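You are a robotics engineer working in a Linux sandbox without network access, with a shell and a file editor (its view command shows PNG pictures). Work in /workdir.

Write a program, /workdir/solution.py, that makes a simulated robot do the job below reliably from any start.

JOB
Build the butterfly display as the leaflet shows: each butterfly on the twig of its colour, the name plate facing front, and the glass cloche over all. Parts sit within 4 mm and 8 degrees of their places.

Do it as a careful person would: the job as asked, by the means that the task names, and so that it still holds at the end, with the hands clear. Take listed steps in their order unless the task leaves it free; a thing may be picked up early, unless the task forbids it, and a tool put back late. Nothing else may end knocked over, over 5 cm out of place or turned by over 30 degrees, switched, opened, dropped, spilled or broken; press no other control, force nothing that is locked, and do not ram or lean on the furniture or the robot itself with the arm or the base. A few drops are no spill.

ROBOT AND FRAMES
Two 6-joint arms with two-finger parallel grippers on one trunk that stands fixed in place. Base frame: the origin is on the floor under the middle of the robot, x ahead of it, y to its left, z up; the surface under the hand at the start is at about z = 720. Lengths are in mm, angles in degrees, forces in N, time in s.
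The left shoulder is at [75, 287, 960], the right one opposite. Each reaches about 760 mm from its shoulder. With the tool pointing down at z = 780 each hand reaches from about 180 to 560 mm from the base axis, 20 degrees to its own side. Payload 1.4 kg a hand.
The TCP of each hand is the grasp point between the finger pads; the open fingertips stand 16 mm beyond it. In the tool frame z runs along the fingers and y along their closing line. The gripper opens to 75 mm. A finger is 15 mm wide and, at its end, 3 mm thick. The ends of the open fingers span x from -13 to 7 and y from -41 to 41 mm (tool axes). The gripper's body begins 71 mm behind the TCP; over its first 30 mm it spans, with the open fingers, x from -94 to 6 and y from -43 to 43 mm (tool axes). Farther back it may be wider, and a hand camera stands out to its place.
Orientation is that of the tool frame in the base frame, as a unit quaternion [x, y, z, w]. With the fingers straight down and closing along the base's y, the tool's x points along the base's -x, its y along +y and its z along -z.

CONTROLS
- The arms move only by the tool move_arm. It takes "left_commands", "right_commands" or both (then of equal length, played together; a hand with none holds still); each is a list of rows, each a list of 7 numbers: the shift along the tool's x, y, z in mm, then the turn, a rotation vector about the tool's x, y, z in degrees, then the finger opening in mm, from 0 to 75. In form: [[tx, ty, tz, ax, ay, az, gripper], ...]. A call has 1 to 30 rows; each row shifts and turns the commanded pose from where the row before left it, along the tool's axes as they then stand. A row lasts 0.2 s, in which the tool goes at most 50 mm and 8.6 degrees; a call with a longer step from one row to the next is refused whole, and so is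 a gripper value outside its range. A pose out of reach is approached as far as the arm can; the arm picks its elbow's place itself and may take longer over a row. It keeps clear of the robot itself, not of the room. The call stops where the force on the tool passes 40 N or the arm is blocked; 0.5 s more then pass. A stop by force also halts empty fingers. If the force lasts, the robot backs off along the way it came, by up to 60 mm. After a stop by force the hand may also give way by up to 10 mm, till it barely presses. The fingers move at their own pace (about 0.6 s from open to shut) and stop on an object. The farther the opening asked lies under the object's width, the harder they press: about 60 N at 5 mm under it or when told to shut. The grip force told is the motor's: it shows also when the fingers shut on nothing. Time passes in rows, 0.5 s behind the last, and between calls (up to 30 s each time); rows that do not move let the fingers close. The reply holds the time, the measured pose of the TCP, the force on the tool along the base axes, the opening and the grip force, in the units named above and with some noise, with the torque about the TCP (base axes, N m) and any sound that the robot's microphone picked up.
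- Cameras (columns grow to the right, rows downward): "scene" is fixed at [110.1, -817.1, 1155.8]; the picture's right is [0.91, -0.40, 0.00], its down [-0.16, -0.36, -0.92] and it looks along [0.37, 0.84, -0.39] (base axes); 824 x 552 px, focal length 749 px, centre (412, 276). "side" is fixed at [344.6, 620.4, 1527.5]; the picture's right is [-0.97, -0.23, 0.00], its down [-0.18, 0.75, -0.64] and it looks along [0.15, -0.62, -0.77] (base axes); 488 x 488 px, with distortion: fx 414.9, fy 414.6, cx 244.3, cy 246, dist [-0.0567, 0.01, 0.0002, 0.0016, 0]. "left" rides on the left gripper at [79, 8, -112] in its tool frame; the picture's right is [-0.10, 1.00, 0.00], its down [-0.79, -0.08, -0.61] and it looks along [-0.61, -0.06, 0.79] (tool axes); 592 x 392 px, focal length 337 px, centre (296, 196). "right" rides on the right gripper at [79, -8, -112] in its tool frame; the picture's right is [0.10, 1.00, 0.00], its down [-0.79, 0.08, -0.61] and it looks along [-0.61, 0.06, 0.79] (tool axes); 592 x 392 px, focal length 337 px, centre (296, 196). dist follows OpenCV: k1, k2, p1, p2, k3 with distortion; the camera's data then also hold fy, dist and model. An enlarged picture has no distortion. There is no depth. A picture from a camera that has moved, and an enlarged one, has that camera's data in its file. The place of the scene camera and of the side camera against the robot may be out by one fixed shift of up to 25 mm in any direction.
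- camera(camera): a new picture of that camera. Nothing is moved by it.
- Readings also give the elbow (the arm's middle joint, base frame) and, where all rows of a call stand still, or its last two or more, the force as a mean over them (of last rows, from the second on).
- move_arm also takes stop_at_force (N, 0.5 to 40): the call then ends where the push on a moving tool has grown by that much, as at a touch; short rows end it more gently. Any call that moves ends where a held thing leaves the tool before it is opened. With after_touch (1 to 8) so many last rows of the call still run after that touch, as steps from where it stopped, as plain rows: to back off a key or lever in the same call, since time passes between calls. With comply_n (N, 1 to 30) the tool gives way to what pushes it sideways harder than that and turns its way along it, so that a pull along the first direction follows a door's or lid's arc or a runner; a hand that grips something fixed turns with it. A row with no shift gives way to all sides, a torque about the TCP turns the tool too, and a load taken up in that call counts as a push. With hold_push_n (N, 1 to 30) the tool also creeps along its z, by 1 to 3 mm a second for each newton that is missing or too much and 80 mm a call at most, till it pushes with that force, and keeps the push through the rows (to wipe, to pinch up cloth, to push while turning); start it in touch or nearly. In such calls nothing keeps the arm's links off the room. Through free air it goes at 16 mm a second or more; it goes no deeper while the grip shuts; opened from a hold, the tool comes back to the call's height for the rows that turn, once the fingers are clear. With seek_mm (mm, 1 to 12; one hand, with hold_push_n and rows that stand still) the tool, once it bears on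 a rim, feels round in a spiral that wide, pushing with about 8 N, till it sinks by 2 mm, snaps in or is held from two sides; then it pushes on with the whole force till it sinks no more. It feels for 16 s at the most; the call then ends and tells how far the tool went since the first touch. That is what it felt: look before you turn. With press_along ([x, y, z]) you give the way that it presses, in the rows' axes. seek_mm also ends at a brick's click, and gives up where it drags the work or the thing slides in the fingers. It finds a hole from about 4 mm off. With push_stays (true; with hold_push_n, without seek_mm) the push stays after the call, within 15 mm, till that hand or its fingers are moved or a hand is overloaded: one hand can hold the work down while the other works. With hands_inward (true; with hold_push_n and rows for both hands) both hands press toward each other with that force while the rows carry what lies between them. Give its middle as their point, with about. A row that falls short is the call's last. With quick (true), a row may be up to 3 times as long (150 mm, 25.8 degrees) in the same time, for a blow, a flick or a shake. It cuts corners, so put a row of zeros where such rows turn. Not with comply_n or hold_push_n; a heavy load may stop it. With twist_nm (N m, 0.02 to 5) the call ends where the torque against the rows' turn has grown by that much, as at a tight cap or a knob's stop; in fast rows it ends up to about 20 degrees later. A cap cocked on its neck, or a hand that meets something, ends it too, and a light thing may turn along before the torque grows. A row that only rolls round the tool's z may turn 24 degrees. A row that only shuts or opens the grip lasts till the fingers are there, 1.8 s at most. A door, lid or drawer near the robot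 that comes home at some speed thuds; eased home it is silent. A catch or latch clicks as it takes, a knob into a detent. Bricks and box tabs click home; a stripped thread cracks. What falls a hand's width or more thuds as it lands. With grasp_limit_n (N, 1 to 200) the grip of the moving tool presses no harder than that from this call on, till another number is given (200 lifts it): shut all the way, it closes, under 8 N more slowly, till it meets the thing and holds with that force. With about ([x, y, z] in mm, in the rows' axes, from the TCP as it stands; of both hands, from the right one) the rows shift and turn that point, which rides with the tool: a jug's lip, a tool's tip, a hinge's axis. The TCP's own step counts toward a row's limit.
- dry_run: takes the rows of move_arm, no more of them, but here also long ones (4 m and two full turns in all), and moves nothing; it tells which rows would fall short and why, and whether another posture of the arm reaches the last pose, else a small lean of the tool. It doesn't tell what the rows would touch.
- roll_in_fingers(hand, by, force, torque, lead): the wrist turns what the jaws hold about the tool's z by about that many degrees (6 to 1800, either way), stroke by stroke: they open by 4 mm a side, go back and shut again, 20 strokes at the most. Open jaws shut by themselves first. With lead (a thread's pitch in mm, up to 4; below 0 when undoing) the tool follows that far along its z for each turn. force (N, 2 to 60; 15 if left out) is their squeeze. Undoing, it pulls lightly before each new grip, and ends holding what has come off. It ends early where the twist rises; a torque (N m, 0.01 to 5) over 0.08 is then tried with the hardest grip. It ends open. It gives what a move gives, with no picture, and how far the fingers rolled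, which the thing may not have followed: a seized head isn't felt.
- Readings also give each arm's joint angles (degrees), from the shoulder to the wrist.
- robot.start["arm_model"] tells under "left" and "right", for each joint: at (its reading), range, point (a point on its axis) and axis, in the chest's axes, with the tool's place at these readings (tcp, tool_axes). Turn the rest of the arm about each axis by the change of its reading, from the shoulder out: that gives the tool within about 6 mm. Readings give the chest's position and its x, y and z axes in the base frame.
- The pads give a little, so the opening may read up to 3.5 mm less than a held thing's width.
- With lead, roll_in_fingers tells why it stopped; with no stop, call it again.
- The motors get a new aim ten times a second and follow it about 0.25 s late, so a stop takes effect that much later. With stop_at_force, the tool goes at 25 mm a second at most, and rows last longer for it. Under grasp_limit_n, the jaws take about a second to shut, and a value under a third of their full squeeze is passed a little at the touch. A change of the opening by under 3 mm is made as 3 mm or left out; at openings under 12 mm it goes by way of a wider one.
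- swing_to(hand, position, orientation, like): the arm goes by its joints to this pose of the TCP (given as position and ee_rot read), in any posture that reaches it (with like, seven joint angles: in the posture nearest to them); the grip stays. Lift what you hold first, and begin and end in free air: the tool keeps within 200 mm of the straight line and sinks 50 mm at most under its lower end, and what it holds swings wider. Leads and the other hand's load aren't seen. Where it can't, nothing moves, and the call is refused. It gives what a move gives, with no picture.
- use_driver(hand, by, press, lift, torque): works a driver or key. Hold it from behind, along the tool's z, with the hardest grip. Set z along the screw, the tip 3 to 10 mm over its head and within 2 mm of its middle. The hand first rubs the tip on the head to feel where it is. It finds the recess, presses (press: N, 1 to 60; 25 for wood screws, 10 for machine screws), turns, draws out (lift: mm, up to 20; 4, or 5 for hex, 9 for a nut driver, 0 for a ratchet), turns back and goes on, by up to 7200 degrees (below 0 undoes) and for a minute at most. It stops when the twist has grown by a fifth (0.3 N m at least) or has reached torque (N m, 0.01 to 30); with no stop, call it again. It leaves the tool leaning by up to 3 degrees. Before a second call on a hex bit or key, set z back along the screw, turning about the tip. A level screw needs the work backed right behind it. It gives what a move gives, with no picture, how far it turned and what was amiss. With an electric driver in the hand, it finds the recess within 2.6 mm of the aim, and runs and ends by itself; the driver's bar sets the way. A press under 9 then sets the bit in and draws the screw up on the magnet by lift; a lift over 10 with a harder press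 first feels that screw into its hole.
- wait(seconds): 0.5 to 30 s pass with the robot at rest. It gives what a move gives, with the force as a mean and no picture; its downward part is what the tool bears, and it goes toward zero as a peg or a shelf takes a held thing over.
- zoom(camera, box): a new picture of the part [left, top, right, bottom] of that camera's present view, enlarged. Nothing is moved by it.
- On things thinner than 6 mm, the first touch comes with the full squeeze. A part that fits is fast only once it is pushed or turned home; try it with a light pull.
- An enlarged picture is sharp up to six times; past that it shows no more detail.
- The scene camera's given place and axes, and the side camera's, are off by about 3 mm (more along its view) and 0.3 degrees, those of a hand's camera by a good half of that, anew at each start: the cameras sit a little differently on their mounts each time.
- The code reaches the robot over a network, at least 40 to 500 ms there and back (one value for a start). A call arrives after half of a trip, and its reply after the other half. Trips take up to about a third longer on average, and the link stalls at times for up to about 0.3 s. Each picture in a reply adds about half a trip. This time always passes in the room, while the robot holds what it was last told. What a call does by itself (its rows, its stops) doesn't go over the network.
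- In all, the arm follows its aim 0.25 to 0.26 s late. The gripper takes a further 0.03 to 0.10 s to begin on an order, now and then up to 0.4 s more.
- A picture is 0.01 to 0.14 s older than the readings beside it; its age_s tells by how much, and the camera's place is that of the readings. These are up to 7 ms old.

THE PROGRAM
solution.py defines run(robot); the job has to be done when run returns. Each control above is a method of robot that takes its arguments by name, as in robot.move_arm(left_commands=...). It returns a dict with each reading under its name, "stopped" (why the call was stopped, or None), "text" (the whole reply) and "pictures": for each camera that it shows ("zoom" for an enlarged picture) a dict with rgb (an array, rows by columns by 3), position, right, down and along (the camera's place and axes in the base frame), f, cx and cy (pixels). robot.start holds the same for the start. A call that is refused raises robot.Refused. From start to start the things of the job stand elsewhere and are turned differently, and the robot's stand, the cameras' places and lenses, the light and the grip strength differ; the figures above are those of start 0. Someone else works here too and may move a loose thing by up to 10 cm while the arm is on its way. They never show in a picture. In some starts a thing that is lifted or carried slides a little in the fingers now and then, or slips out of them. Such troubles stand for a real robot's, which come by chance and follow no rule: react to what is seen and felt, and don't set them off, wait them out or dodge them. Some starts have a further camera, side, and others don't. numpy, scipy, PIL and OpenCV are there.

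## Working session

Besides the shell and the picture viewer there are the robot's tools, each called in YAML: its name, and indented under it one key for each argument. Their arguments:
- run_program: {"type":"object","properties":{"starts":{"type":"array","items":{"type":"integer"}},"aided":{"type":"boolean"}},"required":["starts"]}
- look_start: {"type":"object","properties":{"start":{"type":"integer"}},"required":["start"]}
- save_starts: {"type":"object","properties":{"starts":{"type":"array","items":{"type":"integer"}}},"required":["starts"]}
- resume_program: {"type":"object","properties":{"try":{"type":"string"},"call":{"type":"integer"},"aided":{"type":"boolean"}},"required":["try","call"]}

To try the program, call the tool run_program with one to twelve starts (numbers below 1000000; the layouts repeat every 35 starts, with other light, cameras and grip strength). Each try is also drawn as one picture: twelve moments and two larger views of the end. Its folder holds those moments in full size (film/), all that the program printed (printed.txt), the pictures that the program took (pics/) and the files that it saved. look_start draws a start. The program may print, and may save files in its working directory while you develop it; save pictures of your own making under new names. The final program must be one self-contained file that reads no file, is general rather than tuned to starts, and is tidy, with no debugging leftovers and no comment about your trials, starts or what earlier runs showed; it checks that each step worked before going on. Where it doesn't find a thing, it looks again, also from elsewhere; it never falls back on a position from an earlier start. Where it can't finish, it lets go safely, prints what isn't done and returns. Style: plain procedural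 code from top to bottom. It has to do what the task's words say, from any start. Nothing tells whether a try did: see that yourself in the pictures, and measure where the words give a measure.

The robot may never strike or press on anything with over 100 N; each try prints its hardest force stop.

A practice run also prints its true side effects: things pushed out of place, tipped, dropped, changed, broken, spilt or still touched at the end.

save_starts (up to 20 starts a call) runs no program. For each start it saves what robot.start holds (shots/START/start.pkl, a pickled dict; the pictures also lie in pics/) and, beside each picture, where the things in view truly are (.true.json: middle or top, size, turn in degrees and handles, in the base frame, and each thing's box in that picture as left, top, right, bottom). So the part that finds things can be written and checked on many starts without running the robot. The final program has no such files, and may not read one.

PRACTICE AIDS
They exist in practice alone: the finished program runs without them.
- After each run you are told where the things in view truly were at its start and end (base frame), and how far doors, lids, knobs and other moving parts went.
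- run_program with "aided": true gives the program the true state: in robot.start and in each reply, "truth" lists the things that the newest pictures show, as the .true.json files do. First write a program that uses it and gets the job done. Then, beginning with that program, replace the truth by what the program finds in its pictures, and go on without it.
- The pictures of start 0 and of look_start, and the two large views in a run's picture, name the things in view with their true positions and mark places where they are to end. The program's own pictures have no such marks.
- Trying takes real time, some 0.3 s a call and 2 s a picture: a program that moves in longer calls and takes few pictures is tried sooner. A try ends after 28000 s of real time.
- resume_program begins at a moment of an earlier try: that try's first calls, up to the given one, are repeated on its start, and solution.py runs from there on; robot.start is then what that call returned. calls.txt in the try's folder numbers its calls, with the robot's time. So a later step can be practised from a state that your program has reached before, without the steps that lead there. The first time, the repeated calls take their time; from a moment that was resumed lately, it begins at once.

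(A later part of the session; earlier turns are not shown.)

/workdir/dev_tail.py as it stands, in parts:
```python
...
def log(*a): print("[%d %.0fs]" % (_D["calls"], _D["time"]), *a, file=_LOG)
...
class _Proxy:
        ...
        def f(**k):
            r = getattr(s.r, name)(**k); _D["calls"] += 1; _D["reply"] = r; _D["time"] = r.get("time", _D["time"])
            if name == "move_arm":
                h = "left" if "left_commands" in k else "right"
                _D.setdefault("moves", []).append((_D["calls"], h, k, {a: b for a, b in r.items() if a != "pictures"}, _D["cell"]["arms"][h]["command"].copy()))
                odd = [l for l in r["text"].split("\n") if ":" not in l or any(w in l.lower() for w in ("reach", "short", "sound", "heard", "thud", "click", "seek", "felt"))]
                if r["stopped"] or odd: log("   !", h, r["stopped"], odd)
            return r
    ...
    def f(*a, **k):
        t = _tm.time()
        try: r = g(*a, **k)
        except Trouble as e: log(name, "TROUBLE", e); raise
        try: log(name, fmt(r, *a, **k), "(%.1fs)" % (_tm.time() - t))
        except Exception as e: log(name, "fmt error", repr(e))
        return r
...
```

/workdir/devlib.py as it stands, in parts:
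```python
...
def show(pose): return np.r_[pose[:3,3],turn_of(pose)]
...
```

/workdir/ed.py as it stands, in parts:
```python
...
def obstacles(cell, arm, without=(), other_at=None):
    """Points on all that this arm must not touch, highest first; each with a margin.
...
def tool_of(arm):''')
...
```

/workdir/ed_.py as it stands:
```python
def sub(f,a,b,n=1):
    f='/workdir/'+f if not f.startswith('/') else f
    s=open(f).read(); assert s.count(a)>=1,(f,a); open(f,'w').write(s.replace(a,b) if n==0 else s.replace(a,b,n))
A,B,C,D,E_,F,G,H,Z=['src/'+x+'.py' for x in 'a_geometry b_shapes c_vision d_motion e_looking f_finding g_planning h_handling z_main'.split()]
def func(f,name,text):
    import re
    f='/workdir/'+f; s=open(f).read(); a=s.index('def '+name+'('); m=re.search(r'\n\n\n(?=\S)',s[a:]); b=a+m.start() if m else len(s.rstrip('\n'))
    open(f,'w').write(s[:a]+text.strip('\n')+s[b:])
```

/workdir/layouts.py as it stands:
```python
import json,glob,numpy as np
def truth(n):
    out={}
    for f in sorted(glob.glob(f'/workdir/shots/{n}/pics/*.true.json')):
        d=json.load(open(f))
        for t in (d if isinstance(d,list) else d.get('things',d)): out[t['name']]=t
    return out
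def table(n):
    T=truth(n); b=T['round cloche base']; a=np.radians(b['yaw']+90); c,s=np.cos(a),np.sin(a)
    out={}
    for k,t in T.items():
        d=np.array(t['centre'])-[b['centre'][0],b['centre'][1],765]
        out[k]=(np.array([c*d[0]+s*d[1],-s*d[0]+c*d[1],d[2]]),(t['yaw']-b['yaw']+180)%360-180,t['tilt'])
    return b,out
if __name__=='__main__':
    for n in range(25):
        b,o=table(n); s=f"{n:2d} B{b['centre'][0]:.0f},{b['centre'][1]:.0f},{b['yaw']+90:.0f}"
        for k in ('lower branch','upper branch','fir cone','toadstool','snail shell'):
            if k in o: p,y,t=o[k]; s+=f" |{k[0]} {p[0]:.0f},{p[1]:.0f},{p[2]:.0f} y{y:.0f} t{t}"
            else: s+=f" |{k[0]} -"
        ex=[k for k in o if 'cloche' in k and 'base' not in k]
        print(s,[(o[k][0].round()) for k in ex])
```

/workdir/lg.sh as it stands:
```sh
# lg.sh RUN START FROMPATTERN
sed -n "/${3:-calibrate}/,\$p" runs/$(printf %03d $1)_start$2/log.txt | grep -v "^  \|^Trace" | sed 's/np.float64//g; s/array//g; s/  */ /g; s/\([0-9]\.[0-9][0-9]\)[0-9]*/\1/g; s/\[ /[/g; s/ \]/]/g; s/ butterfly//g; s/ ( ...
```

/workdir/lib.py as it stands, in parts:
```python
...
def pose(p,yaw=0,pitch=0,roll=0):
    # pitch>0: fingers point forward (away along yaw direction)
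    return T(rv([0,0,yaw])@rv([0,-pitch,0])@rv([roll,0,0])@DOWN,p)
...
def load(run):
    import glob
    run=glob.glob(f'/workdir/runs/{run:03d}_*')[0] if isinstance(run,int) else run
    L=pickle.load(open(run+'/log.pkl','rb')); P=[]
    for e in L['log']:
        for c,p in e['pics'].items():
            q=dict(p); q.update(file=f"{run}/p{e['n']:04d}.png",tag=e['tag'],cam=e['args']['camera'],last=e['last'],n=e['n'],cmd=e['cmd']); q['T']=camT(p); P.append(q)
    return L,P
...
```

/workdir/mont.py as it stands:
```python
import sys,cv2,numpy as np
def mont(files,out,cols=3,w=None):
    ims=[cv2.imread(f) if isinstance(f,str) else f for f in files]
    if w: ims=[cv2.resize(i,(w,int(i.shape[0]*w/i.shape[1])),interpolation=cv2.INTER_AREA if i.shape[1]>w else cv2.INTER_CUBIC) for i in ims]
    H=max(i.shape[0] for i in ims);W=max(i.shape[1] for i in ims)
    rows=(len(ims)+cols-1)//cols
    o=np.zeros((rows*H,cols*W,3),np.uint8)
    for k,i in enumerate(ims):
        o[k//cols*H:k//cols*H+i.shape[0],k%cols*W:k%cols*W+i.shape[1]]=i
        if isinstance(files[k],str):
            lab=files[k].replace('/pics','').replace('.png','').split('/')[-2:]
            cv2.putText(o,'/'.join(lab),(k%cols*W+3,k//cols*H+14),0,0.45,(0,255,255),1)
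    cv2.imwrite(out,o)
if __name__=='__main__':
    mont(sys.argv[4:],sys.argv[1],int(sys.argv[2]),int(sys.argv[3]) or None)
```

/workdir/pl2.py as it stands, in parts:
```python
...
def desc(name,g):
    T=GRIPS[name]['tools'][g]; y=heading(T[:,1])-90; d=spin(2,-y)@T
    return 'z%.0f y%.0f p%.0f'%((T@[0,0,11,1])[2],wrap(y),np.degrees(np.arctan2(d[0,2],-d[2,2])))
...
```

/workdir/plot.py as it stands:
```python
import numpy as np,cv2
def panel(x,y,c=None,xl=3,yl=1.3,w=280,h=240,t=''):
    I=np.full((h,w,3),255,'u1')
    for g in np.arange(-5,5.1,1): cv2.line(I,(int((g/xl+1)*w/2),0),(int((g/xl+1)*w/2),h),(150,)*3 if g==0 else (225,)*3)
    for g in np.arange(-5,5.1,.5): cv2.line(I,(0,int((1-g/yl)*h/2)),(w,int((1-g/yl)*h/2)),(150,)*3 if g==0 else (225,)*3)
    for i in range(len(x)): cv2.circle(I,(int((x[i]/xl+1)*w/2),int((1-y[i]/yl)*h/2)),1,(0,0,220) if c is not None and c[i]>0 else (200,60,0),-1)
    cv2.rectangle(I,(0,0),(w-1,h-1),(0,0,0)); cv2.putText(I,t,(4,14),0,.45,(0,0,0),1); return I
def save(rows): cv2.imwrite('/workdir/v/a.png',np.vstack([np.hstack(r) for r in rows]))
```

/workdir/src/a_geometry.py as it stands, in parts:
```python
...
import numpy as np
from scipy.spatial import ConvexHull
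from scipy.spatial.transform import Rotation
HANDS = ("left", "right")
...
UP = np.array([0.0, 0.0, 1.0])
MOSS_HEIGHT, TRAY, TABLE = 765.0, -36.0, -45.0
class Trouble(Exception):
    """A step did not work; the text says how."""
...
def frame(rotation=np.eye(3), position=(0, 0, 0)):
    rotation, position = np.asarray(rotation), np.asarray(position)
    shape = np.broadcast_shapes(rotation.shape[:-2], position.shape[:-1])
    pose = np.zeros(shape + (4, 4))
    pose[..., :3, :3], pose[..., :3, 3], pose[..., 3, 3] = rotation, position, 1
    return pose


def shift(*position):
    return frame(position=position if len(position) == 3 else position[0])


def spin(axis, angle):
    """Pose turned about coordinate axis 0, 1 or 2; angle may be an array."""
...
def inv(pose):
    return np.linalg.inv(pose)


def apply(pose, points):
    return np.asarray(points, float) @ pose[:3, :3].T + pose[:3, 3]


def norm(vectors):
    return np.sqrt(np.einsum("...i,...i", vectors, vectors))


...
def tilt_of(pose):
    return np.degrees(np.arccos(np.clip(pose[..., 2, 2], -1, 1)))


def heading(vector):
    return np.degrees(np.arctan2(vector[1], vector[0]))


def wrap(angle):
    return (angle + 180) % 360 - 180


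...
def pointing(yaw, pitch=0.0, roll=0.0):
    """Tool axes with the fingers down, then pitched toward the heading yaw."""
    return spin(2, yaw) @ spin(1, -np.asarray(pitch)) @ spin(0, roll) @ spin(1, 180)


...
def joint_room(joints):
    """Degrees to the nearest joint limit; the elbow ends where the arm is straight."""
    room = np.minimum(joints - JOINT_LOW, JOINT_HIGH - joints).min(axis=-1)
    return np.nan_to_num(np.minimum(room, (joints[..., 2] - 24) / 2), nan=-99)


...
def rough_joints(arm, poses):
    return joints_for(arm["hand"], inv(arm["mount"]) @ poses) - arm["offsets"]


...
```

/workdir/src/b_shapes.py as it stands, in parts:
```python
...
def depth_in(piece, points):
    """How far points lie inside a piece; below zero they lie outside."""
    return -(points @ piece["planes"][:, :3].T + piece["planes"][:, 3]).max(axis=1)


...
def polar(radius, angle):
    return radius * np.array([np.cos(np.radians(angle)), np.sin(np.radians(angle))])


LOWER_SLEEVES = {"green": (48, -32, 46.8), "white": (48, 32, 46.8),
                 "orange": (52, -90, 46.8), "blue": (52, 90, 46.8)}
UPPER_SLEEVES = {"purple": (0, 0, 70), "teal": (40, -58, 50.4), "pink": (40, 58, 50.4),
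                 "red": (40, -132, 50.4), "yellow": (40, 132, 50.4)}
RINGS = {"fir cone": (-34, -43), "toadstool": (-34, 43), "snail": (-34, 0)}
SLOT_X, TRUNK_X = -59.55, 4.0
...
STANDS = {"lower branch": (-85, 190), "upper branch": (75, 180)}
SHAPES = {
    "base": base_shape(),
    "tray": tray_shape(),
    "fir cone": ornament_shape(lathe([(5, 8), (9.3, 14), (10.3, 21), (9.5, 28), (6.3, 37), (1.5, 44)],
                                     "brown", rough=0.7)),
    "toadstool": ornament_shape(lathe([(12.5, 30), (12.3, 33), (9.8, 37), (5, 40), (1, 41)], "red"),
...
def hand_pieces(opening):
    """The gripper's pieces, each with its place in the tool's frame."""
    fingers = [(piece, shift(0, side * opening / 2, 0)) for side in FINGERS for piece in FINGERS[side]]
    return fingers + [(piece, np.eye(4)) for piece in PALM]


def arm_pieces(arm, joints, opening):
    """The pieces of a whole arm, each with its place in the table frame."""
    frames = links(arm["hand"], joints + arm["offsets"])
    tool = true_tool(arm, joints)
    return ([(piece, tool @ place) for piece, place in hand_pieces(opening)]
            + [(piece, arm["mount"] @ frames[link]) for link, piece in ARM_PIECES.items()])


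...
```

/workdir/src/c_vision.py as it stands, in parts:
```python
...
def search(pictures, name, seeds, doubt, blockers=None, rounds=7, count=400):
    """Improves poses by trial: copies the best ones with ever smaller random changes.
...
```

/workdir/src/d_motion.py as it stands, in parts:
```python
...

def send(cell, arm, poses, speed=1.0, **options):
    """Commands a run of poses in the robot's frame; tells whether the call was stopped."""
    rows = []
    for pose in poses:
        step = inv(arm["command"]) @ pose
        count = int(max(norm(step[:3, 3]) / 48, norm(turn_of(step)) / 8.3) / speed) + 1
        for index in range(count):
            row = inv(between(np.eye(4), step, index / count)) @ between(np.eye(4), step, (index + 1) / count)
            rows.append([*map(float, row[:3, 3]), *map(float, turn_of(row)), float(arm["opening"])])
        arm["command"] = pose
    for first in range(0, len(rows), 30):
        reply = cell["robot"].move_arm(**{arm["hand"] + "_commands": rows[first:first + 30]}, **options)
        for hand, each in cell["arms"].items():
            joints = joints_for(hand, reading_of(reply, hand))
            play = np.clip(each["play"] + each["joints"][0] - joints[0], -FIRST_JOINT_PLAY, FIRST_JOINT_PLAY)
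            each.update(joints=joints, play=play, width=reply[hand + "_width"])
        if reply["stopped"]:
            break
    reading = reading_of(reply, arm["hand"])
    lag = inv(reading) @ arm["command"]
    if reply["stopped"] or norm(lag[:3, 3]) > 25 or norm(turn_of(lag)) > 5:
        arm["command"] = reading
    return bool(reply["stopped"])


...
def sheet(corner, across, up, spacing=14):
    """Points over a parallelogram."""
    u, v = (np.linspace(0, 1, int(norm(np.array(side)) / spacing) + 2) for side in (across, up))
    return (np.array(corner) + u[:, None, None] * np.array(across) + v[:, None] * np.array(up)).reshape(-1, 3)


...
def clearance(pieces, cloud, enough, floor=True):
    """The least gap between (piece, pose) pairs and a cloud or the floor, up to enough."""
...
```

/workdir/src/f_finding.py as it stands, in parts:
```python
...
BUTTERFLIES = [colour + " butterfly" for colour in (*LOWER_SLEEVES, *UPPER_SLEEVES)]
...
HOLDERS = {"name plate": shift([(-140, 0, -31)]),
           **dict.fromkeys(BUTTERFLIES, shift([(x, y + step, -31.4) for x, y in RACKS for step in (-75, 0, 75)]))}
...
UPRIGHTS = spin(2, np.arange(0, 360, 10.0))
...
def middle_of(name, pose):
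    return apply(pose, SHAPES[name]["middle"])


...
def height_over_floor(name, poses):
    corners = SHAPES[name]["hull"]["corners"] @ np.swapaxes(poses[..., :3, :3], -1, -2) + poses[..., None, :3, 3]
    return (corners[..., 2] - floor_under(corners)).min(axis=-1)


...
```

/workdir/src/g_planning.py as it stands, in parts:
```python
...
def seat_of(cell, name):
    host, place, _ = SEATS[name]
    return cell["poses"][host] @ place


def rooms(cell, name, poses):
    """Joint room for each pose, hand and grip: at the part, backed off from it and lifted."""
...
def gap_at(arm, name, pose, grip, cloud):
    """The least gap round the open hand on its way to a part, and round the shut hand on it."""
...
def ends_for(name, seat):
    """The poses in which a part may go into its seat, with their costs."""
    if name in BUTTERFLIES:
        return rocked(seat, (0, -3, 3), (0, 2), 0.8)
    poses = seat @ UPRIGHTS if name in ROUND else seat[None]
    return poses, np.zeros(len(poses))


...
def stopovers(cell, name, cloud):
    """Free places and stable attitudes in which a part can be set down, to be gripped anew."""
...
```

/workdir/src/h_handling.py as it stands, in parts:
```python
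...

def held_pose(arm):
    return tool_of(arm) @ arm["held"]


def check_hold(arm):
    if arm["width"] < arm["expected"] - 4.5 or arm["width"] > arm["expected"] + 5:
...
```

View /workdir/v/a.png

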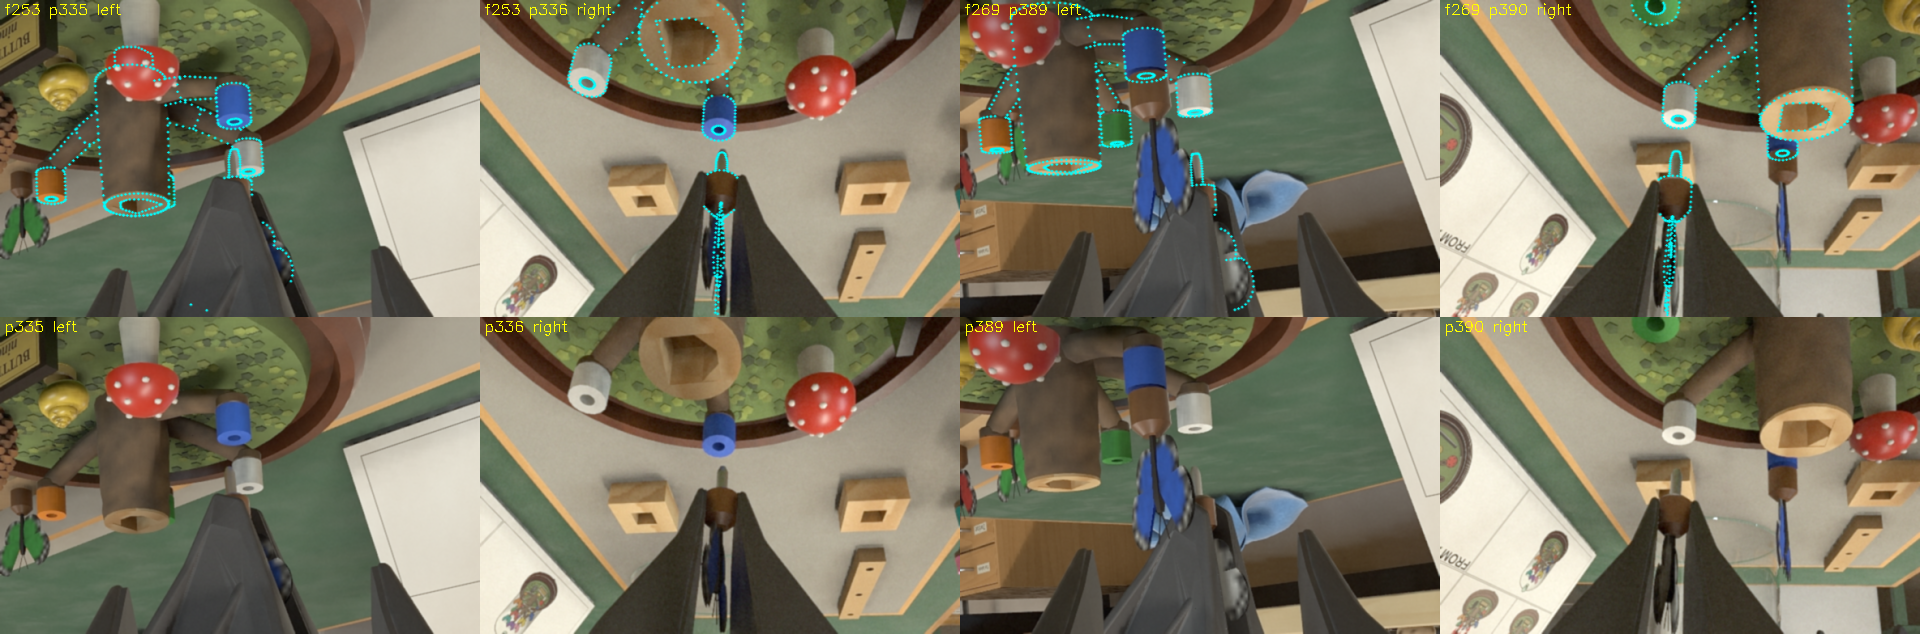

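```bash
cd /workdir && cat pl.py pl2.py; ls v/*.pkl runs/016_start9/cp*
```

```text
from devlib import *
import layouts
def mkcell(s):
    b,o=layouts.table(s); base=shift(b['centre'][0],b['centre'][1],765)@spin(2,b['yaw']+90)
    arms={h:dict(hand=h,mount=inv(base),offsets=np.zeros(6),play=0.,load=0.,joints=REST.copy(),opening=75,width=75,holds=None) for h in HANDS}
    P=dict(base=np.eye(4),tray=np.eye(4),cloche=shift(55,351,TRAY)); P['name plate']=shift(-140,0,-31)
    for c,xy in dict(green=(55,-140),red=(55,-215),orange=(55,-290),purple=(-20,-185),blue=(-20,-260),teal=(-20,-335),pink=(-95,-230),white=(-95,-305),yellow=(-95,-380)).items(): P[c+' butterfly']=shift(*xy,-31.4)
    return dict(arms=arms,poses=P),o
def desc(name,g):
    T=GRIPS[name]['tools'][g]; return 'y%.0f p%.0f'%(heading(T[:,1])-90, (np.arange(-90,91,10))[g%19])
if __name__=='__main__':
  for s in (0,3,6,7,18,1,14):
    cell,o=mkcell(s); P=cell['poses']; out=[];t=time.time()
    for n in RINGS: P[n]=seat_of(cell,n)
    for name in ['name plate','lower branch']+[c+' butterfly' for c in('blue','white','green','orange')]+['upper branch']+[c+' butterfly' for c in('pink','yellow','purple','teal','red')]:
        if 'branch' not in name:
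            cloud=obstacles(cell,cell['arms']['left'],[name],False)
            b=best_grip(cell,name,P[name],seat_of(cell,name),cloud,200)
            out.append(name[:3]+(':NONE' if b is None else ':%.0f%s %s'%(b[0],b[1][0],desc(name,b[2]))))
        P[name]=seat_of(cell,name)
    print(s,inv(cell['arms']['left']['mount'])[:2,3],'%.0fs'%(time.time()-t),' | '.join(out))
from devlib import *
def desc(name,g):
    T=GRIPS[name]['tools'][g]; y=heading(T[:,1])-90; d=spin(2,-y)@T
    return 'z%.0f y%.0f p%.0f'%((T@[0,0,11,1])[2],wrap(y),np.degrees(np.arctan2(d[0,2],-d[2,2])))
ORDER=['fir cone','snail','toadstool','name plate','lower branch']+[c+' butterfly' for c in('blue','white','green','orange')]+['upper branch']+[c+' butterfly' for c in('pink','yellow','purple','teal','red')]+['cloche']
if __name__=='__main__':
  for s in (1,2,7,11,13,15,18):
    cell=pickle.load(open(f'v/cell{s}.pkl','rb')); P=cell['poses']; out=[]; t=time.time()
    for name in ORDER:
        for k in range(4):
            try: m=plan(cell,name)
            except Trouble as e: out.append(name[:4]+' FAIL'); break
            out.append('%s %.0f%s %s'%(name[:4],m['merit'],m['hand'][0],desc(name,m['grip']))+('' if m['final'] else ' ->STOP%s'%middle_of(name,m['end']).round()))
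            P[name]=m['end']
            if m['final']: break
        P[name]=seat_of(cell,name)
    print(s,'%.0fs'%(time.time()-t),' | '.join(out))
runs/016_start9/cp0081.pkl
runs/016_start9/cp0121.pkl
runs/016_start9/cp0168.pkl
v/cell1.pkl
v/cell11.pkl
v/cell13.pkl
v/cell15.pkl
v/cell18.pkl
v/cell2.pkl
v/cell7.pkl
```

```bash
cd /workdir && cat > t.py <<'EOF'
from pl2 import *
for s,name in ((2,'toadstool'),(18,'lower branch')):
    cell=pickle.load(open(f'v/cell{s}.pkl','rb')); P=cell['poses']; pose=P[name]
    print(name,show(pose),pose[:3,2],height_over_floor(name,pose))
    cloud=obstacles(cell,cell['arms']['left'],[name])
    room=rooms(cell,name,pose[None])[0]; end=rooms(cell,name,ends_for(name,seat_of(cell,name))[0]).max(0)
    for h in (0,1):
        ok=np.flatnonzero(room[h]>1); print(HANDS[h],len(ok),'end ok',(end[h]>1).sum(),'both',((end[h]>1)&(room[h]>1)).sum())
        print([(desc(name,g),round(gap_at(cell['arms'][HANDS[h]],name,pose,g,cloud),1),round(end[h][g])) for g in ok[::max(1,len(ok)//14)]])
    t=time.time(); st=stopovers(cell,name,cloud); print(len(st),time.time()-t)
EOF
python3 t.py | sed 's/np.float64//g'
```

```text
toadstool [-85.56 350.26 -32.26  80.02  26.82  76.26] [ 0.88 -0.42  0.23] -1.0804064537663152
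left 28 end ok 468 both 12
[('z33 y-150 p80', (-41.2), -99), ('z33 y-140 p70', (-42.0), 43), ('z33 y-140 p90', (-31.4), -99), ('z33 y-130 p80', (-31.8), -99), ('z32 y-120 p60', (-42.0), 45), ('z33 y-120 p80', (-30.2), -99), ('z32 y-110 p60', (-33.0), 45), ('z33 y-110 p80', (-21.0), -99), ('z32 y-100 p60', (-26.6), 45), ('z33 y-100 p80', (-19.9), -99), ('z32 y-90 p60', (-19.9), 45), ('z33 y-90 p80', (-20.0), -99), ('z32 y-80 p60', (-19.7), 45), ('z33 y-80 p80', (-17.7), -99)]
right 4 end ok 540 both 1
[('z33 y100 p-90', (-11.4), -99), ('z33 y100 p-80', (-9.2), -99), ('z33 y100 p-70', (-10.4), 18), ('z33 y-80 p90', (-12.9), -99)]
96 0.15173864364624023
lower branch [ 36.15 181.04 -21.74   0.69 -92.15   0.77] [-1.   -0.02 -0.04] -0.45262487319332934
left 30 end ok 55 both 0
[('z51 y0 p-80', -9, -99), ('z50 y0 p-60', -9, -99), ('z50 y0 p-40', -9, -99), ('z51 y10 p-70', -9, -99), ('z50 y10 p-50', -9, -99), ('z51 y20 p-80', -9, -99), ('z50 y20 p-60', -9, -99), ('z52 y30 p-90', -9, -99), ('z51 y30 p-70', (-12.0), -99), ('z50 y30 p-50', (-7.9), -99), ('z51 y-30 p-70', (-7.5), -99), ('z50 y-30 p-50', (-7.8), -99), ('z50 y-20 p-60', -9, -99), ('z51 y-10 p-80', -9, -99), ('z50 y-10 p-60', -9, -99)]
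right 7 end ok 98 both 0
[('z50 y0 p-40', -9, -99), ('z51 y-30 p-70', (-7.5), -99), ('z50 y-30 p-60', (-7.8), -99), ('z50 y-30 p-50', (-7.9), -99), ('z50 y-20 p-60', -9, -99), ('z50 y-20 p-50', -9, -99), ('z50 y-10 p-50', -9, -99)]
95 3.083094358444214
```

```bash
cd /workdir && python3 - <<'EOF'
import re
for s in (7,9):
  out=''
  for l in open(f'/workdir/runs/016_start{s}/log.txt'):
    if '=====' in l: out+='\n'+l.split('===== ')[1][:6]+': '
    m=re.search(r'aim (\S+) \[(.*?)\] \[(.*?)\] \[(.*?)\]',l)
    if m:
        a=float(m[1]); o=[float(x) for x in m[2].split()]; f=[float(x) for x in m[4].split(',')]
        if a not in (9.5,13.5): out+='%g>%.1f(%.1f,f%.0f) '%(a,o[2],(o[0]**2+o[1]**2)**.5,f[2])
        else: out+='.'
  print(out)
import pickle,numpy as np
for s in (7,0,9):
    L=pickle.load(open(f'/workdir/runs/016_start{s}/log.pkl','rb'))
    F=np.array([r[h+'_contact_force'] for c,h,k,r,cmd in L['moves']]); print(s,np.percentile(F[:,2],[0,1,5,50,95,99,100]))
EOF
```

```text
fir co: ..........4>6.3(1.5,f1) 4>3.9(1.1,f0) 0>0.3(0.5,f-0) -1>-0.6(0.7,f2) -2>-0.7(0.9,f5) 
snail
: ...4>3.7(0.4,f1) 0>1.1(0.9,f1) -1>-1.6(0.3,f1) -2>-1.4(0.2,f1) 
toadst: .......4>7.0(1.1,f1) 4>4.5(0.7,f1) 0>-1.3(1.5,f0) -1>-1.5(0.8,f0) -2>-1.3(0.3,f1) 
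name p: ..........4>8.3(2.4,f-1) 4>7.6(2.3,f4) 12>7.7(1.1,f1) ......4>6.6(1.1,f1) 4>3.5(0.7,f2) 0>-1.0(1.4,f-0) -1>-0.4(0.4,f-1) -2>-0.7(0.9,f1) 
lower : .......8>11.8(1.8,f1) 8>6.5(1.7,f0) 0>0.8(0.6,f2) -1>-1.6(0.4,f-0) -2>-1.9(0.5,f1) 
blue b: ....8>7.9(0.5,f0) 0>0.8(0.7,f1) -1>-0.2(0.2,f0) -2>-1.3(0.6,f2) 
white : ..........8>12.7(2.0,f1) 8>8.2(0.4,f-1) 0>0.6(1.0,f1) -1>-2.2(1.0,f1) -2>-2.5(1.8,f1) 
green : ......8>10.5(1.3,f-1) 8>8.3(2.5,f0) 0>-0.1(1.7,f0) -1>-0.5(0.3,f0) -2>-1.1(0.7,f1) 
orange: ..........8>9.2(0.3,f0) 0>1.0(0.4,f0) -1>-0.3(0.5,f1) -2>-0.8(0.2,f1) 
upper : ....8>9.2(0.3,f2) 0>2.1(0.4,f-1) -1>-2.0(0.4,f1) -2>-2.1(0.3,f1) 
pink b: ...8>9.5(0.3,f0) 0>2.7(0.9,f1) -1>-0.5(1.8,f2) -2>-0.7(1.5,f0) 
yellow: ....8>7.8(0.3,f0) 0>0.5(0.9,f1) -1>-0.9(0.7,f0) -2>-1.2(0.2,f0) 
purple: ..8>11.2(1.8,f1) 8>10.9(3.4,f3) 16>11.7(1.1,f1) .......8>9.4(1.1,f0) 0>2.4(1.9,f2) -1>0.0(0.6,f2) -2>-0.1(0.8,f2) 
teal b: ..........8>6.5(0.5,f-0) 0>0.3(0.3,f-1) -1>-1.0(0.4,f0) -2>-1.2(0.5,f1) 
red bu: ...8>8.4(0.8,f0) 0>0.7(0.4,f0) -1>-0.8(1.0,f-0) -2>-1.5(1.1,f2) 

fir co: .4>5.5(0.6,f1) 0>-0.7(0.3,f2) -1>-0.8(0.7,f0) -2>-0.9(0.4,f4) 
snail
: ......4>6.2(0.9,f1) 4>3.2(0.1,f1) 0>0.6(0.4,f0) -1>-0.1(0.3,f3) -2>0.2(0.8,f2) 
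toadst: 
7 [-5.3   -3.46  -1.86   0.2    2.1    2.704  5.3  ]
0 [-3.9 -2.7 -1.9  0.   1.8  2.9  5. ]
9 [-5.9   -3.936 -2.98   0.5    3.2    4.172  5.   ]
```

```bash
cd /workdir
cat > src/g_planning.py <<'EOF'


# ---------------------------------------------------------------- planning

def grips_for(*holds):
    """Ways to hold a part, from (point, width, fingertips' reach past it, cost, headings, pitches)."""
    rows = np.array([(*point, width, bite, cost + abs(pitch) / 15, yaw, pitch)
                     for point, width, bite, cost, headings, pitches in holds
                     for yaw in headings for pitch in pitches], float)
    width, bite, cost, yaw, pitch = rows[:, 3:].T
    return dict(tools=shift(rows[:, :3]) @ pointing(yaw, pitch) @ shift(np.outer(bite - 16, UP)),
                widths=width, costs=cost)


def sleeve_holds(sleeves):
    return [((*polar(radius, angle), top - 5), 12.2, 3, 6 * (radius > 0), range(0, 360, 15), range(-135, 136, 15))
            for radius, angle, top in sleeves.values()]


AROUND, LEANS, FINE_LEANS = range(0, 360, 10), range(-130, 131, 10), range(-130, 131, 5)
GRIPS = {
    "fir cone": grips_for(((0, 0, 23), 20.6, 5, 0, AROUND, LEANS)),
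    "toadstool": grips_for(((0, 0, 33), 25, 5, 0, AROUND, LEANS),
                           ((0, 0, 17), 12.5, 3, 0, AROUND, [*range(-170, -89, 10), *range(90, 181, 10)])),
    "snail": grips_for(((0, 0, 20), 20, 4, 0, AROUND, LEANS)),
    "name plate": grips_for(((0, 0, 22), 5, 5, 0, (90, -90), FINE_LEANS),
                            ((0, 0, 20), 56, -1, 8, (0, 180), FINE_LEANS),
                            ((0, 0, 20), 56, -4, 9, (0, 180), FINE_LEANS)),
    "lower branch": grips_for(((0, 0, 52), 27, 8, 0, AROUND, LEANS), *sleeve_holds(LOWER_SLEEVES)),
    "upper branch": grips_for(((0, 0, 47), 19, 5, 2, AROUND, LEANS), *sleeve_holds(UPPER_SLEEVES)),
    "cloche": grips_for(((0, 0, 202), 26, 7, 0, AROUND, range(-90, 91, 5))),
    **dict.fromkeys(BUTTERFLIES, grips_for(*[
        ((0, 0, height), 12, bite, cost + extra, headings, FINE_LEANS)
        for height, bite, cost in ((17, 2, 0), (18.5, 2, 1), (18, 0, 2))
        for headings, extra in (((90, -90), 0), ((79, 101, -79, -101), 1.5), ((0, 12, -12, 180, 168, -168), 6))])),
}
# what each part sits on, where on that, and how deep it goes in
SEATS = {
    **{name: ("base", shift(*at, -8), 8) for name, at in RINGS.items()},
    "name plate": ("base", shift(SLOT_X, 0, -8), 8),
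    "lower branch": ("base", shift(TRUNK_X, 0, -13.3), 13.3),
    "upper branch": ("lower branch", shift(0, 0, 50.2), 13.8),
    **{colour + " butterfly": (host, shift(*polar(radius, angle), top - 12), 12)
       for host, sleeves in (("lower branch", LOWER_SLEEVES), ("upper branch", UPPER_SLEEVES))
       for colour, (radius, angle, top) in sleeves.items()},
    "cloche": ("base", shift(0, 0, -12), 12),
}
ROUND = (*RINGS, "cloche")
LYING_TILT = {"lower branch": 35, "upper branch": 0, "fir cone": 90, "snail": 90, "toadstool": 76}
HAND_CORNERS = np.concatenate([apply(place, piece["corners"]) for piece, place in hand_pieces(30)])
BACK_OFF, LIFT, CLOCHE_LIFT, SPARE_OPENING = 45.0, 35.0, 200.0, 14.0
NEVER = -999.0


def seat_of(cell, name):
    host, place, _ = SEATS[name]
    return cell["poses"][host] @ place


def holder_of(cell, name):
    return next((arm for arm in cell["arms"].values() if arm["holds"] == name), None)


def reach_merits(cell, name, pose, tools):
    """For each hand and grip, 0 or less: how far the joints stay from their limits at this pose."""
    tools = pose @ tools
    above = np.flatnonzero((tools[:, 2, :3] @ HAND_CORNERS.T).min(axis=1) + tools[:, 2, 3] > TABLE)
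    lift = shift(0, 0, CLOCHE_LIFT if name == "cloche" else LIFT)
    stages = np.array([tools[above], tools[above] @ shift(0, 0, -BACK_OFF), lift @ tools[above]])
    merits = np.full((2, len(tools)), NEVER)
    for side, hand in enumerate(HANDS):
        room = joint_room(rough_joints(cell["arms"][hand], stages)).min(axis=0)
        merits[side, above] = np.where(room > 1, np.minimum(room, 12) - 12, NEVER)
    return merits


def fits_hand(name, tool, width):
    """Whether the shut hand touches a part only with its pads."""
    own = apply(inv(tool), SHAPES[name]["cloud"])
    return all(depth_in(piece, own - place[:3, 3]).max() < -0.1 for piece, place in hand_pieces(width + 2))


def gap_at(arm, tool, width, cloud):
    """The least gap round the shut hand at a pose, and round the open hand on its way there."""
    gap = 6.0
    for back, spare in ((0, 0), (0, SPARE_OPENING), (BACK_OFF / 3, SPARE_OPENING), (BACK_OFF, SPARE_OPENING)):
        if gap > 0:
            pieces = arm_pieces(arm, rough_joints(arm, tool @ shift(0, 0, -back)), width + spare)
            gap = min(gap, clearance(pieces if spare else pieces[:8], cloud, gap))
    return gap


def rocked(pose, yaws, tilts, yaw_cost):
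    """A butterfly's pose turned on its pin and tipped toward the robot, each with its cost."""
    return [(shift(pose[:3, 3]) @ shift(0, 0, 10) @ spin(1, -tilt) @ shift(0, 0, -10) @ frame(pose[:3, :3])
             @ spin(2, yaw), yaw_cost * abs(yaw) + 1.5 * tilt) for yaw in yaws for tilt in tilts]


def starts_for(name, pose):
    """The poses that the grip may be aimed at, each with its cost."""
    return rocked(pose, (0,), (0, 4), 0) if name in BUTTERFLIES and tilt_of(pose) < 15 else [(pose, 0)]


def ends_for(name, seat):
    """The poses in which a part may go into its seat, each with its cost."""
    if name in BUTTERFLIES:
        return rocked(seat, (0, -3, 3), (0, 2), 1.2)
    return [(pose, 0) for pose in (seat @ UPRIGHTS if name in ROUND else [seat])]


def stopovers(cell, name, pose, cloud):
    """Where a part can be set down to be gripped anew: free holders and free places on the tray."""
    others = [place[:3, 3] for other, place in cell["poses"].items() if other != name]
    found = [place @ spin(2, yaw) for place in HOLDERS.get(name, ())
             if norm(np.array(others) - place[:3, 3]).min() > 40
             for yaw in range(0, 360, 20 if name in BUTTERFLIES else 180)]
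    attitudes = [frame(pose[:3, :3])] if name not in HOLDERS or tilt_of(pose) > 45 else []
    attitudes += [spin(1, LYING_TILT[name])] if name in LYING_TILT else []
    spots = sheet((-150, -420, 0), (270, 0, 0), (0, 840, 0), 15)
    low = cloud[:2, (cloud[2] < 100) & (cloud[2] > TRAY + 1)].T
    free = cKDTree(low).query(spots[:, :2])[0]
    for _ in range(8):
        spot = spots[free.argmax()]
        if free.max() > SHAPES[name]["radius"] + 3:
            for attitude, yaw in itertools.product(attitudes, range(0, 360, 20)):
                placed = shift(spot) @ spin(2, yaw) @ attitude @ shift(-SHAPES[name]["middle"])
                found.append(shift(0, 0, -height_over_floor(name, placed)) @ placed)
        free[norm(spots - spot) < 90] = 0
    return [(pose, 0) for pose in found]


def best_chain(merits, stages):
    """The best (from pose, to pose, grip) moves through stages of poses, with their merit."""
    totals, choices = np.zeros(len(stages[0])), []
    for here, there in zip(stages, stages[1:]):
        held = totals[:, None] + merits[here]
        placed = held.max(axis=0) + merits[there]
        grips, totals = placed.argmax(axis=1), placed.max(axis=1)
        choices.append((here, there, held[:, grips].argmax(axis=0), grips))
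    index, chain = totals.argmax(), []
    for here, there, origins, grips in choices[::-1]:
        chain.insert(0, (here[origins[index]], there[index], grips[index]))
        index = origins[index]
    return totals.max(), chain


def plan(cell, name, regrip=False):
    """The next move of a part: into its seat, or to a stopover if no one grip will do."""
    cloud, holder = obstacles(cell, cell["arms"]["left"], [name]), holder_of(cell, name)
    tools, widths, costs = (GRIPS[name][key] for key in ("tools", "widths", "costs"))
    if holder:
        tools, widths, costs = np.r_[[inv(holder["held"])], tools], np.r_[holder["width"], widths], np.r_[0, costs]
    now = held_pose(holder) if holder else cell["poses"][name]
    poses, merits, checked = [], np.zeros((0, 2 * len(tools)), np.float32), set()

    def add(options):
        nonlocal merits
        poses.extend(pose for pose, _ in options)
        rows = [(reach_merits(cell, name, pose, tools) - cost - costs / 2).ravel() for pose, cost in options]
        merits = np.vstack([merits, *rows], dtype=np.float32)
        return np.arange(len(poses) - len(options), len(poses))

    def check(row, column):
        side, grip = divmod(column, len(tools))
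        checked.add((row, column))
        if not (holder and grip == 0) and not fits_hand(name, tools[grip], widths[grip]):
            merits[:, [grip, grip + len(tools)]] = NEVER
            return False
        gap = gap_at(cell["arms"][HANDS[side]], poses[row] @ tools[grip], widths[grip], cloud)
        merits[row, column] += 1 - 0.4 * (6 - gap) ** 2 if gap > 0 else NEVER
        return gap > 0

    def solve(stages):
        for effort in range(2500):
            merit, chain = best_chain(merits, stages)
            fresh = [(row, grip) for *rows, grip in chain for row in rows if (row, grip) not in checked]
            if merit < NEVER / 2 or not fresh:
                return merit - 20 * len(chain), chain
            if all(check(row, grip) for row, grip in fresh):
                for row, grip in fresh:
                    merits[row, grip] += effort / 100
        return NEVER, []

    starts, ends = add(starts_for(name, now)), add(ends_for(name, seat_of(cell, name)))
    if holder:
        column = HANDS.index(holder["hand"]) * len(tools)
        merits[:, len(tools) - column] = merits[starts] = NEVER
        merits[0, column] = 0
        checked.add((0, column))
    merit, chain = (NEVER, []) if regrip else solve([starts, ends])
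    if merit < -55 and not (merit > NEVER / 2 and (holder or name in HOLDERS)):
        stops = add(stopovers(cell, name, now, cloud))
        if holder:
            merits[stops, len(tools) - column] = NEVER
        for count in (1, 2):
            if len(stops) and merit < -55 - 45 * (count - 1):
                merit, chain = max((merit, chain), solve([starts] + [stops] * count + [ends]))
        if holder and len(stops) and merit < NEVER / 2:
            merit, chain = solve([starts, stops])
    if merit < NEVER / 2:
        raise Trouble("no grip reaches both the part and its seat")
    start, end, column = chain[0]
    side, grip = divmod(column, len(tools))
    return dict(hand=HANDS[side], tool=tools[grip], width=widths[grip], start=poses[start], end=poses[end],
                final=end in ends, merit=merit)
EOF
python3 - <<'EOF'
from ed_ import *
sub(A,'from scipy.spatial import ConvexHull','from scipy.spatial import ConvexHull, cKDTree')
sub(H,'''def held_pose(arm):
    return tool_of(arm) @ arm["held"]


''','')
sub(D,'''def send(cell''','''def held_pose(arm):
    return tool_of(arm) @ arm["held"]


def send(cell''')
EOF
cat > pl2.py <<'EOF'
from devlib import *
def desc(T):
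    y=heading(T[:,1])-90; d=spin(2,-y)@T
    return '%s y%.0f p%.0f'%((T@[0,0,12,1])[:3].round().astype(int),wrap(y),np.degrees(np.arctan2(d[0,2],-d[2,2])))
ORDER=['fir cone','snail','toadstool','name plate','lower branch']+[c+' butterfly' for c in('blue','white','green','orange')]+['upper branch']+[c+' butterfly' for c in('pink','yellow','purple','teal','red')]+['cloche']
def solve_part(cell,name,verbose=True):
    P=cell['poses']; out=[]; ok=False
    for k in range(4):
        t=time.time()
        try: m=plan(cell,name)
        except Trouble as e: out.append(name[:4]+' FAIL %.0fs'%(time.time()-t)); break
        out.append('%s %.0f%s %s'%(name[:4],m['merit']+20,m['hand'][0],desc(m['tool']))+('' if m['final'] else ' ->STOP%s t%.0f'%(middle_of(name,m['end']).round(),tilt_of(m['end'])))+(' %.0fs'%(time.time()-t) if time.time()-t>3 else ''))
        P[name]=m['end']
        if m['final']: ok=True; break
    P[name]=seat_of(cell,name); return ok,out
if __name__=='__main__':
  for s in map(int,sys.argv[1:]):
    cell=pickle.load(open(f'v/cell{s}.pkl','rb')); t=time.time(); out=[]
    for name in ORDER: out+=solve_part(cell,name)[1]
    print(s,'%.0fs'%(time.time()-t),' | '.join(out).replace('  ',' ').replace('[ ','['))
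EOF
python3 pl2.py 2 18 1
```

```text
2 14s fir -4r [1 0 22] y30 p50 | snai -12l [0 0 20] y-80 p30 | toad FAIL 1s | name -0r [0 0 21] y90 p5 | lowe 1r [1 0 48] y20 p20 | blue -23r [0 -2 22] y79 p25 | whit -26r [0 -1 22] y-90 p-10 | gree -30r [0 0 22] y-90 p-5 | oran -23r [0 0 22] y90 p0 | uppe -2r [0 -1 66] y90 p60 | pink -30r [0 -2 21] y90 p30 | yell -20r [0 0 22] y-79 p0 | purp -23r [0 0 22] y-90 p-5 | teal -27r [0 0 22] y-90 p-5 | red -20r [0 0 22] y-90 p-5 | cloc -3l [1 -2 201] y-60 p70
18 105s fir -10l [-1 0 22] y-180 p50 | snai -18l [0 0 20] y-180 p40 | toad -0l [0 0 32] y110 p-30 | name -7r [0 0 21] y90 p10 | lowe FAIL 4s | blue -34r [0 -3 21] y79 p40 | whit FAIL 5s | gree FAIL 0s | oran FAIL 0s | uppe -1l [0 1 66] y-60 p45 | pink FAIL 21s | yell -38r [0 -2 21] y79 p35 | purp FAIL 30s | teal FAIL 40s | red FAIL 1s | cloc -3l [2 -2 201] y-40 p70
1 14s fir -9l [-1 0 22] y160 p50 | snai -13l [0 0 20] y-130 p30 | toad 0l [0 0 32] y-150 p30 | name -0r [0 0 21] y90 p5 | lowe -1l [3 0 49] y0 p50 | blue -24r [0 -2 22] y79 p25 | whit -30r [0 -1 22] y-90 p-15 | gree -37r [0 0 22] y-101 p0 | oran -27r [0 0 22] y90 p0 | uppe -20l [0 -1 66] y120 p45 ->STOP[-107. 111.  -1.] t0 | uppe 1r [0 0 66] y135 p-15 | pink -34r [0 -2 21] y79 p30 | yell -21r [0 0 22] y-90 p0 | purp -25r [0 0 22] y-90 p-5 | teal -28r [0 -1 22] y-101 p-10 | red -24r [0 0 22] y-90 p0 | cloc -3l [1 -3 201] y-60 p75
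```

```bash
cd /workdir && sed -i 's/pieces = arm_pieces(arm, rough_joints(arm, tool @ shift(0, 0, -back)), width + spare)/pieces = arm_pieces(arm, motor_joints(arm, tool @ shift(0, 0, -back)), width + spare)/' src/g_planning.py && cat > t.py <<'EOF'
from pl2 import *
for s,name in ((2,'toadstool'),(18,'lower branch')):
    cell=pickle.load(open(f'v/cell{s}.pkl','rb')); P=cell['poses']; pose=P[name]; G=GRIPS[name]
    cloud=obstacles(cell,cell['arms']['left'],[name])
    M=reach_merits(cell,name,pose,G['tools'])
    for h in (0,1):
        ok=[g for g in np.flatnonzero(M[h]>NEVER) if fits_hand(name,G['tools'][g],G['widths'][g])]; print(HANDS[h],(M[h]>NEVER).sum(),len(ok))
        R=sorted([(round(gap_at(cell['arms'][HANDS[h]],pose@G['tools'][g],G['widths'][g],cloud),1),desc(G['tools'][g]),desc(pose@G['tools'][g])) for g in ok])[::-1]
        for r in R[:5]: print('  ',r)
    print({k:v[:3,3].round() for k,v in P.items() if 'butter' not in k})
EOF
python3 t.py | sed 's/np.float64//g; s/array//g'; python3 pl2.py 1
```

```text
left 104 85
   ((-0.4), '[ 0  1 17] y-100 p110', '[-71 343 -28] y-22 p35')
   ((-0.4), '[ 0  1 16] y-120 p120', '[-71 343 -28] y-26 p43')
   ((-0.5), '[ 0 -1 34] y-100 p120', '[-56 336 -25] y-22 p45')
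   ((-1.5), '[ 0  1 17] y-90 p110', '[-71 343 -28] y-19 p38')
   ((-1.7), '[ 1  1 16] y-130 p120', '[-71 344 -28] y-29 p44')
right 36 33
   ((-3.4), '[ 0 -1 33] y-80 p100', '[-56 337 -25] y-16 p32')
   ((-4.0), '[ 0 -1 33] y-80 p110', '[-56 337 -25] y-16 p42')
   ((-4.1), '[ 0 -1 33] y-70 p90', '[-56 337 -25] y-12 p26')
   ((-4.1), '[ 0  1 17] y-80 p110', '[-71 343 -28] y-16 p42')
   ((-4.3), '[ 0 -1 32] y110 p-60', '[-57 337 -25] y168 p16')
{'base': ([0., 0., 0.]), 'tray': ([0., 0., 0.]), 'cloche': ([ 55., 351., -36.]), 'name plate': ([-140.,    0.,  -31.]), 'lower branch': ([-86., 190., -33.]), 'upper branch': ([127., 171., -37.]), 'toadstool': ([-86., 350., -32.]), 'snail': ([-66., 455., -41.]), 'fir cone': ([-125.,  287.,  -36.])}
left 170 95
   (6.0, '[42 25 42] y0 p-75', '[ -8 206  18] y1 p17')
   (6.0, '[42 25 42] y0 p-60', '[ -8 206  18] y1 p32')
   (6.0, '[42 25 42] y-15 p-75', '[ -8 206  18] y1 p18')
   (6.0, '[42 25 42] y-15 p-60', '[ -8 206  18] y1 p33')
   (6.0, '[41 26 43] y15 p-45', '[ -8 206  18] y0 p48')
right 108 80
   (6.0, '[41 25 43] y0 p-30', '[ -8 206  18] y1 p62')
   (6.0, '[41 25 43] y-45 p-45', '[ -8 205  18] y3 p58')
   (6.0, '[41 25 43] y-30 p-45', '[ -8 205  18] y2 p52')
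   (6.0, '[41 25 43] y-15 p-45', '[ -8 206  18] y1 p48')
   (6.0, '[41 25 42] y-45 p-60', '[ -8 205  18] y3 p43')
{'base': ([0., 0., 0.]), 'tray': ([0., 0., 0.]), 'cloche': ([ 55., 351., -36.]), 'name plate': ([-140.,    0.,  -31.]), 'lower branch': ([ 36., 181., -22.]), 'upper branch': ([-160.,  282.,  -37.]), 'toadstool': ([ 16., 470., -47.]), 'snail': ([-73., 360., -36.]), 'fir cone': ([-25., 479., -44.])}
1 4s fir -1l [0 -1 22] y-70 p40 | snai -2r [0 0 20] y-110 p30 | toad 0l [0 0 32] y-150 p30 | name -1r [0 0 21] y90 p0 | lowe -1l [3 0 49] y0 p50 | blue -4r [0 -1 22] y-90 p-15 | whit -9r [0 -1 22] y-90 p-20 | gree -11r [0 0 20] y-101 p-5 | oran -7r [0 0 22] y101 p-5 | uppe -20l [0 -1 66] y120 p45 ->STOP[-107. 111.  -1.] t0 | uppe 1r [0 0 66] y135 p-15 | pink -14r [0 -2 21] y79 p35 | yell -9r [0 0 20] y-79 p-5 | purp -4r [0 -1 22] y-90 p-20 | teal -8r [0 -1 22] y-101 p-20 | red -9r [0 0 20] y-90 p-5 | cloc -3l [1 -3 201] y-60 p75
```

```bash
cd /workdir && python3 - <<'EOF'
from ed_ import *
sub(G,'''    others = [place[:3, 3] for other, place in cell["poses"].items() if other != name]
    found = [place @ spin(2, yaw) for place in HOLDERS.get(name, ())
             if norm(np.array(others) - place[:3, 3]).min() > 40
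             for yaw in range(0, 360, 20 if name in BUTTERFLIES else 180)]
''','''    others = np.array([middle_of(other, place)[:2] for other, place in cell["poses"].items() if other != name])
    holders, step = SOCKETS.get(name, ((), 360))
    found = [place @ spin(2, yaw) for place in holders if norm(others - place[:2, 3]).min() > 40
             for yaw in range(0, 360, step)]
''')
sub(G,'''HAND_CORNERS =''','''# the holders on the tray that take each part, and the steps in degrees in which it fits them
SOCKETS = {"name plate": (HOLDERS["name plate"], 180),
           **dict.fromkeys(STANDS, (shift([(*at, -32) for at in STANDS.values()]), 90)),
           **{name: (HOLDERS[name], 20) for name in BUTTERFLIES}}
HAND_CORNERS =''')
sub(G,'''        if gap > 0:
            pieces''','''        if gap > TIGHTEST:
            pieces''')
sub(G,'''        merits[row, column] += 1 - 0.4 * (6 - gap) ** 2 if gap > 0 else NEVER
        return gap > 0''','''        merits[row, column] += 1 - 0.4 * (6 - gap) ** 2 + 8 * min(gap, 0) if gap > TIGHTEST else NEVER
        return gap > TIGHTEST''')
sub(G,'NEVER = -999.0','TIGHTEST, NEVER = -2.5, -999.0')
sub(G,'gap = min(gap, clearance(pieces if spare else pieces[:8], cloud, gap))','gap = min(gap, clearance(pieces if spare else pieces[:8], cloud, 6))')
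EOF
python3 pl2.py 2 18 11 15 13
```

```text
2 4s fir -1r [0 0 22] y70 p30 | snai -1l [0 0 20] y-80 p30 | toad -56l [0 1 16] y-120 p120 ->STOP[-107.  96. -27.] t77 | toad -5r [0 -1 32] y60 p-50 | name -1r [0 0 21] y90 p0 | lowe 1r [1 0 48] y20 p20 | blue -5r [0 -2 22] y90 p25 | whit -6r [0 -2 22] y-90 p-25 | gree -7r [0 -1 22] y-90 p-20 | oran -2r [0 0 20] y101 p0 | uppe -2r [0 -1 66] y90 p60 | pink -13r [0 -2 21] y79 p35 | yell -6r [0 -1 22] y79 p15 | purp -3r [0 -1 22] y-90 p-20 | teal -5r [0 -1 22] y-90 p-15 | red -6r [0 0 20] y-90 p-5 | cloc -3l [1 -2 201] y-60 p70
18 4s fir -1l [0 -1 22] y-120 p40 | snai -1l [0 0 20] y-180 p40 | toad -0l [0 0 32] y110 p-30 | name -2r [0 0 21] y90 p15 | lowe -27l [41 -26 43] y-45 p-45 ->STOP[-85. 174.  0.] t0 | lowe -1l [3 0 49] y0 p50 | blue -15r [-1 -3 21] y79 p45 | whit -30r [-1 -3 21] y79 p45 | gree -40r [0 -3 21] y79 p40 | oran -53r [0 3 21] y-79 p40 ->STOP[-95. -305.  -3.] t0 | oran -8r [0 -1 22] y-90 p-20 | uppe -1l [0 1 66] y-60 p45 | pink -43r [-1 -3 21] y79 p45 | yell -19r [0 -2 21] y79 p35 | purp -20r [0 -2 22] y-101 p-25 | teal -20r [0 -1 22] y-101 p-20 | red -27r [0 -1 20] y79 p40 | cloc -3l [2 -2 201] y-40 p70
11 3s fir 0l [0 0 22] y170 p-20 | snai -0l [0 0 20] y70 p-10 | toad FAIL 0s | name -1r [0 0 21] y90 p0 | lowe -0r [1 -1 48] y130 p-20 | blue -4r [0 -1 22] y90 p20 | whit -9r [0 -2 22] y79 p25 | gree -4r [0 -1 22] y-90 p-20 | oran -0r [0 0 20] y90 p0 | uppe -1l [-1 0 66] y15 p45 | pink -9r [0 -2 21] y90 p30 | yell -4r [0 -1 22] y79 p15 | purp -6r [0 -1 22] y79 p20 | teal -3r [0 -1 22] y-90 p-20 | red -4r [0 0 20] y-79 p-10 | cloc -2l [2 -2 200] y-40 p60
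15 2s fir FAIL 0s | snai -1l [0 0 20] y-100 p30 | toad 1l [0 0 32] y-10 p-10 | name -1r [0 0 21] y90 p0 | lowe -6l [0 52 43] y75 p-30 | blue -1r [0 0 20] y-79 p0 | whit -4r [0 -1 22] y-90 p-20 | gree -0r [0 0 20] y-90 p0 | oran -0r [0 0 20] y90 p0 | uppe 1r [0 0 66] y135 p-15 | pink -5r [0 -1 22] y90 p20 | yell -2r [0 0 20] y-79 p0 | purp -2r [0 -1 22] y-90 p-15 | teal -1r [0 0 20] y-90 p-5 | red -1r [0 0 20] y-90 p-5 | cloc -2l [1 -2 201] y-60 p65
13 2s fir 1r [0 0 22] y-70 p20 | snai 0l [0 0 20] y-50 p20 | toad 1l [0 0 32] y140 p-30 | name -1r [0 0 21] y90 p0 | lowe 1r [1 1 48] y50 p20 | blue -2r [0 0 20] y90 p5 | whit -2r [0 0 20] y-79 p0 | gree -0r [0 0 20] y-90 p0 | oran -0r [0 0 20] y90 p0 | uppe -17l [0 1 65] y-105 p90 | pink -4r [0 -1 22] y90 p20 | yell -2r [0 0 20] y-79 p0 | purp -2r [0 -1 22] y-90 p-15 | teal -1r [0 0 20] y-90 p-5 | red -1r [0 0 20] y-90 p-5 | cloc -2l [1 -2 201] y-60 p65
```

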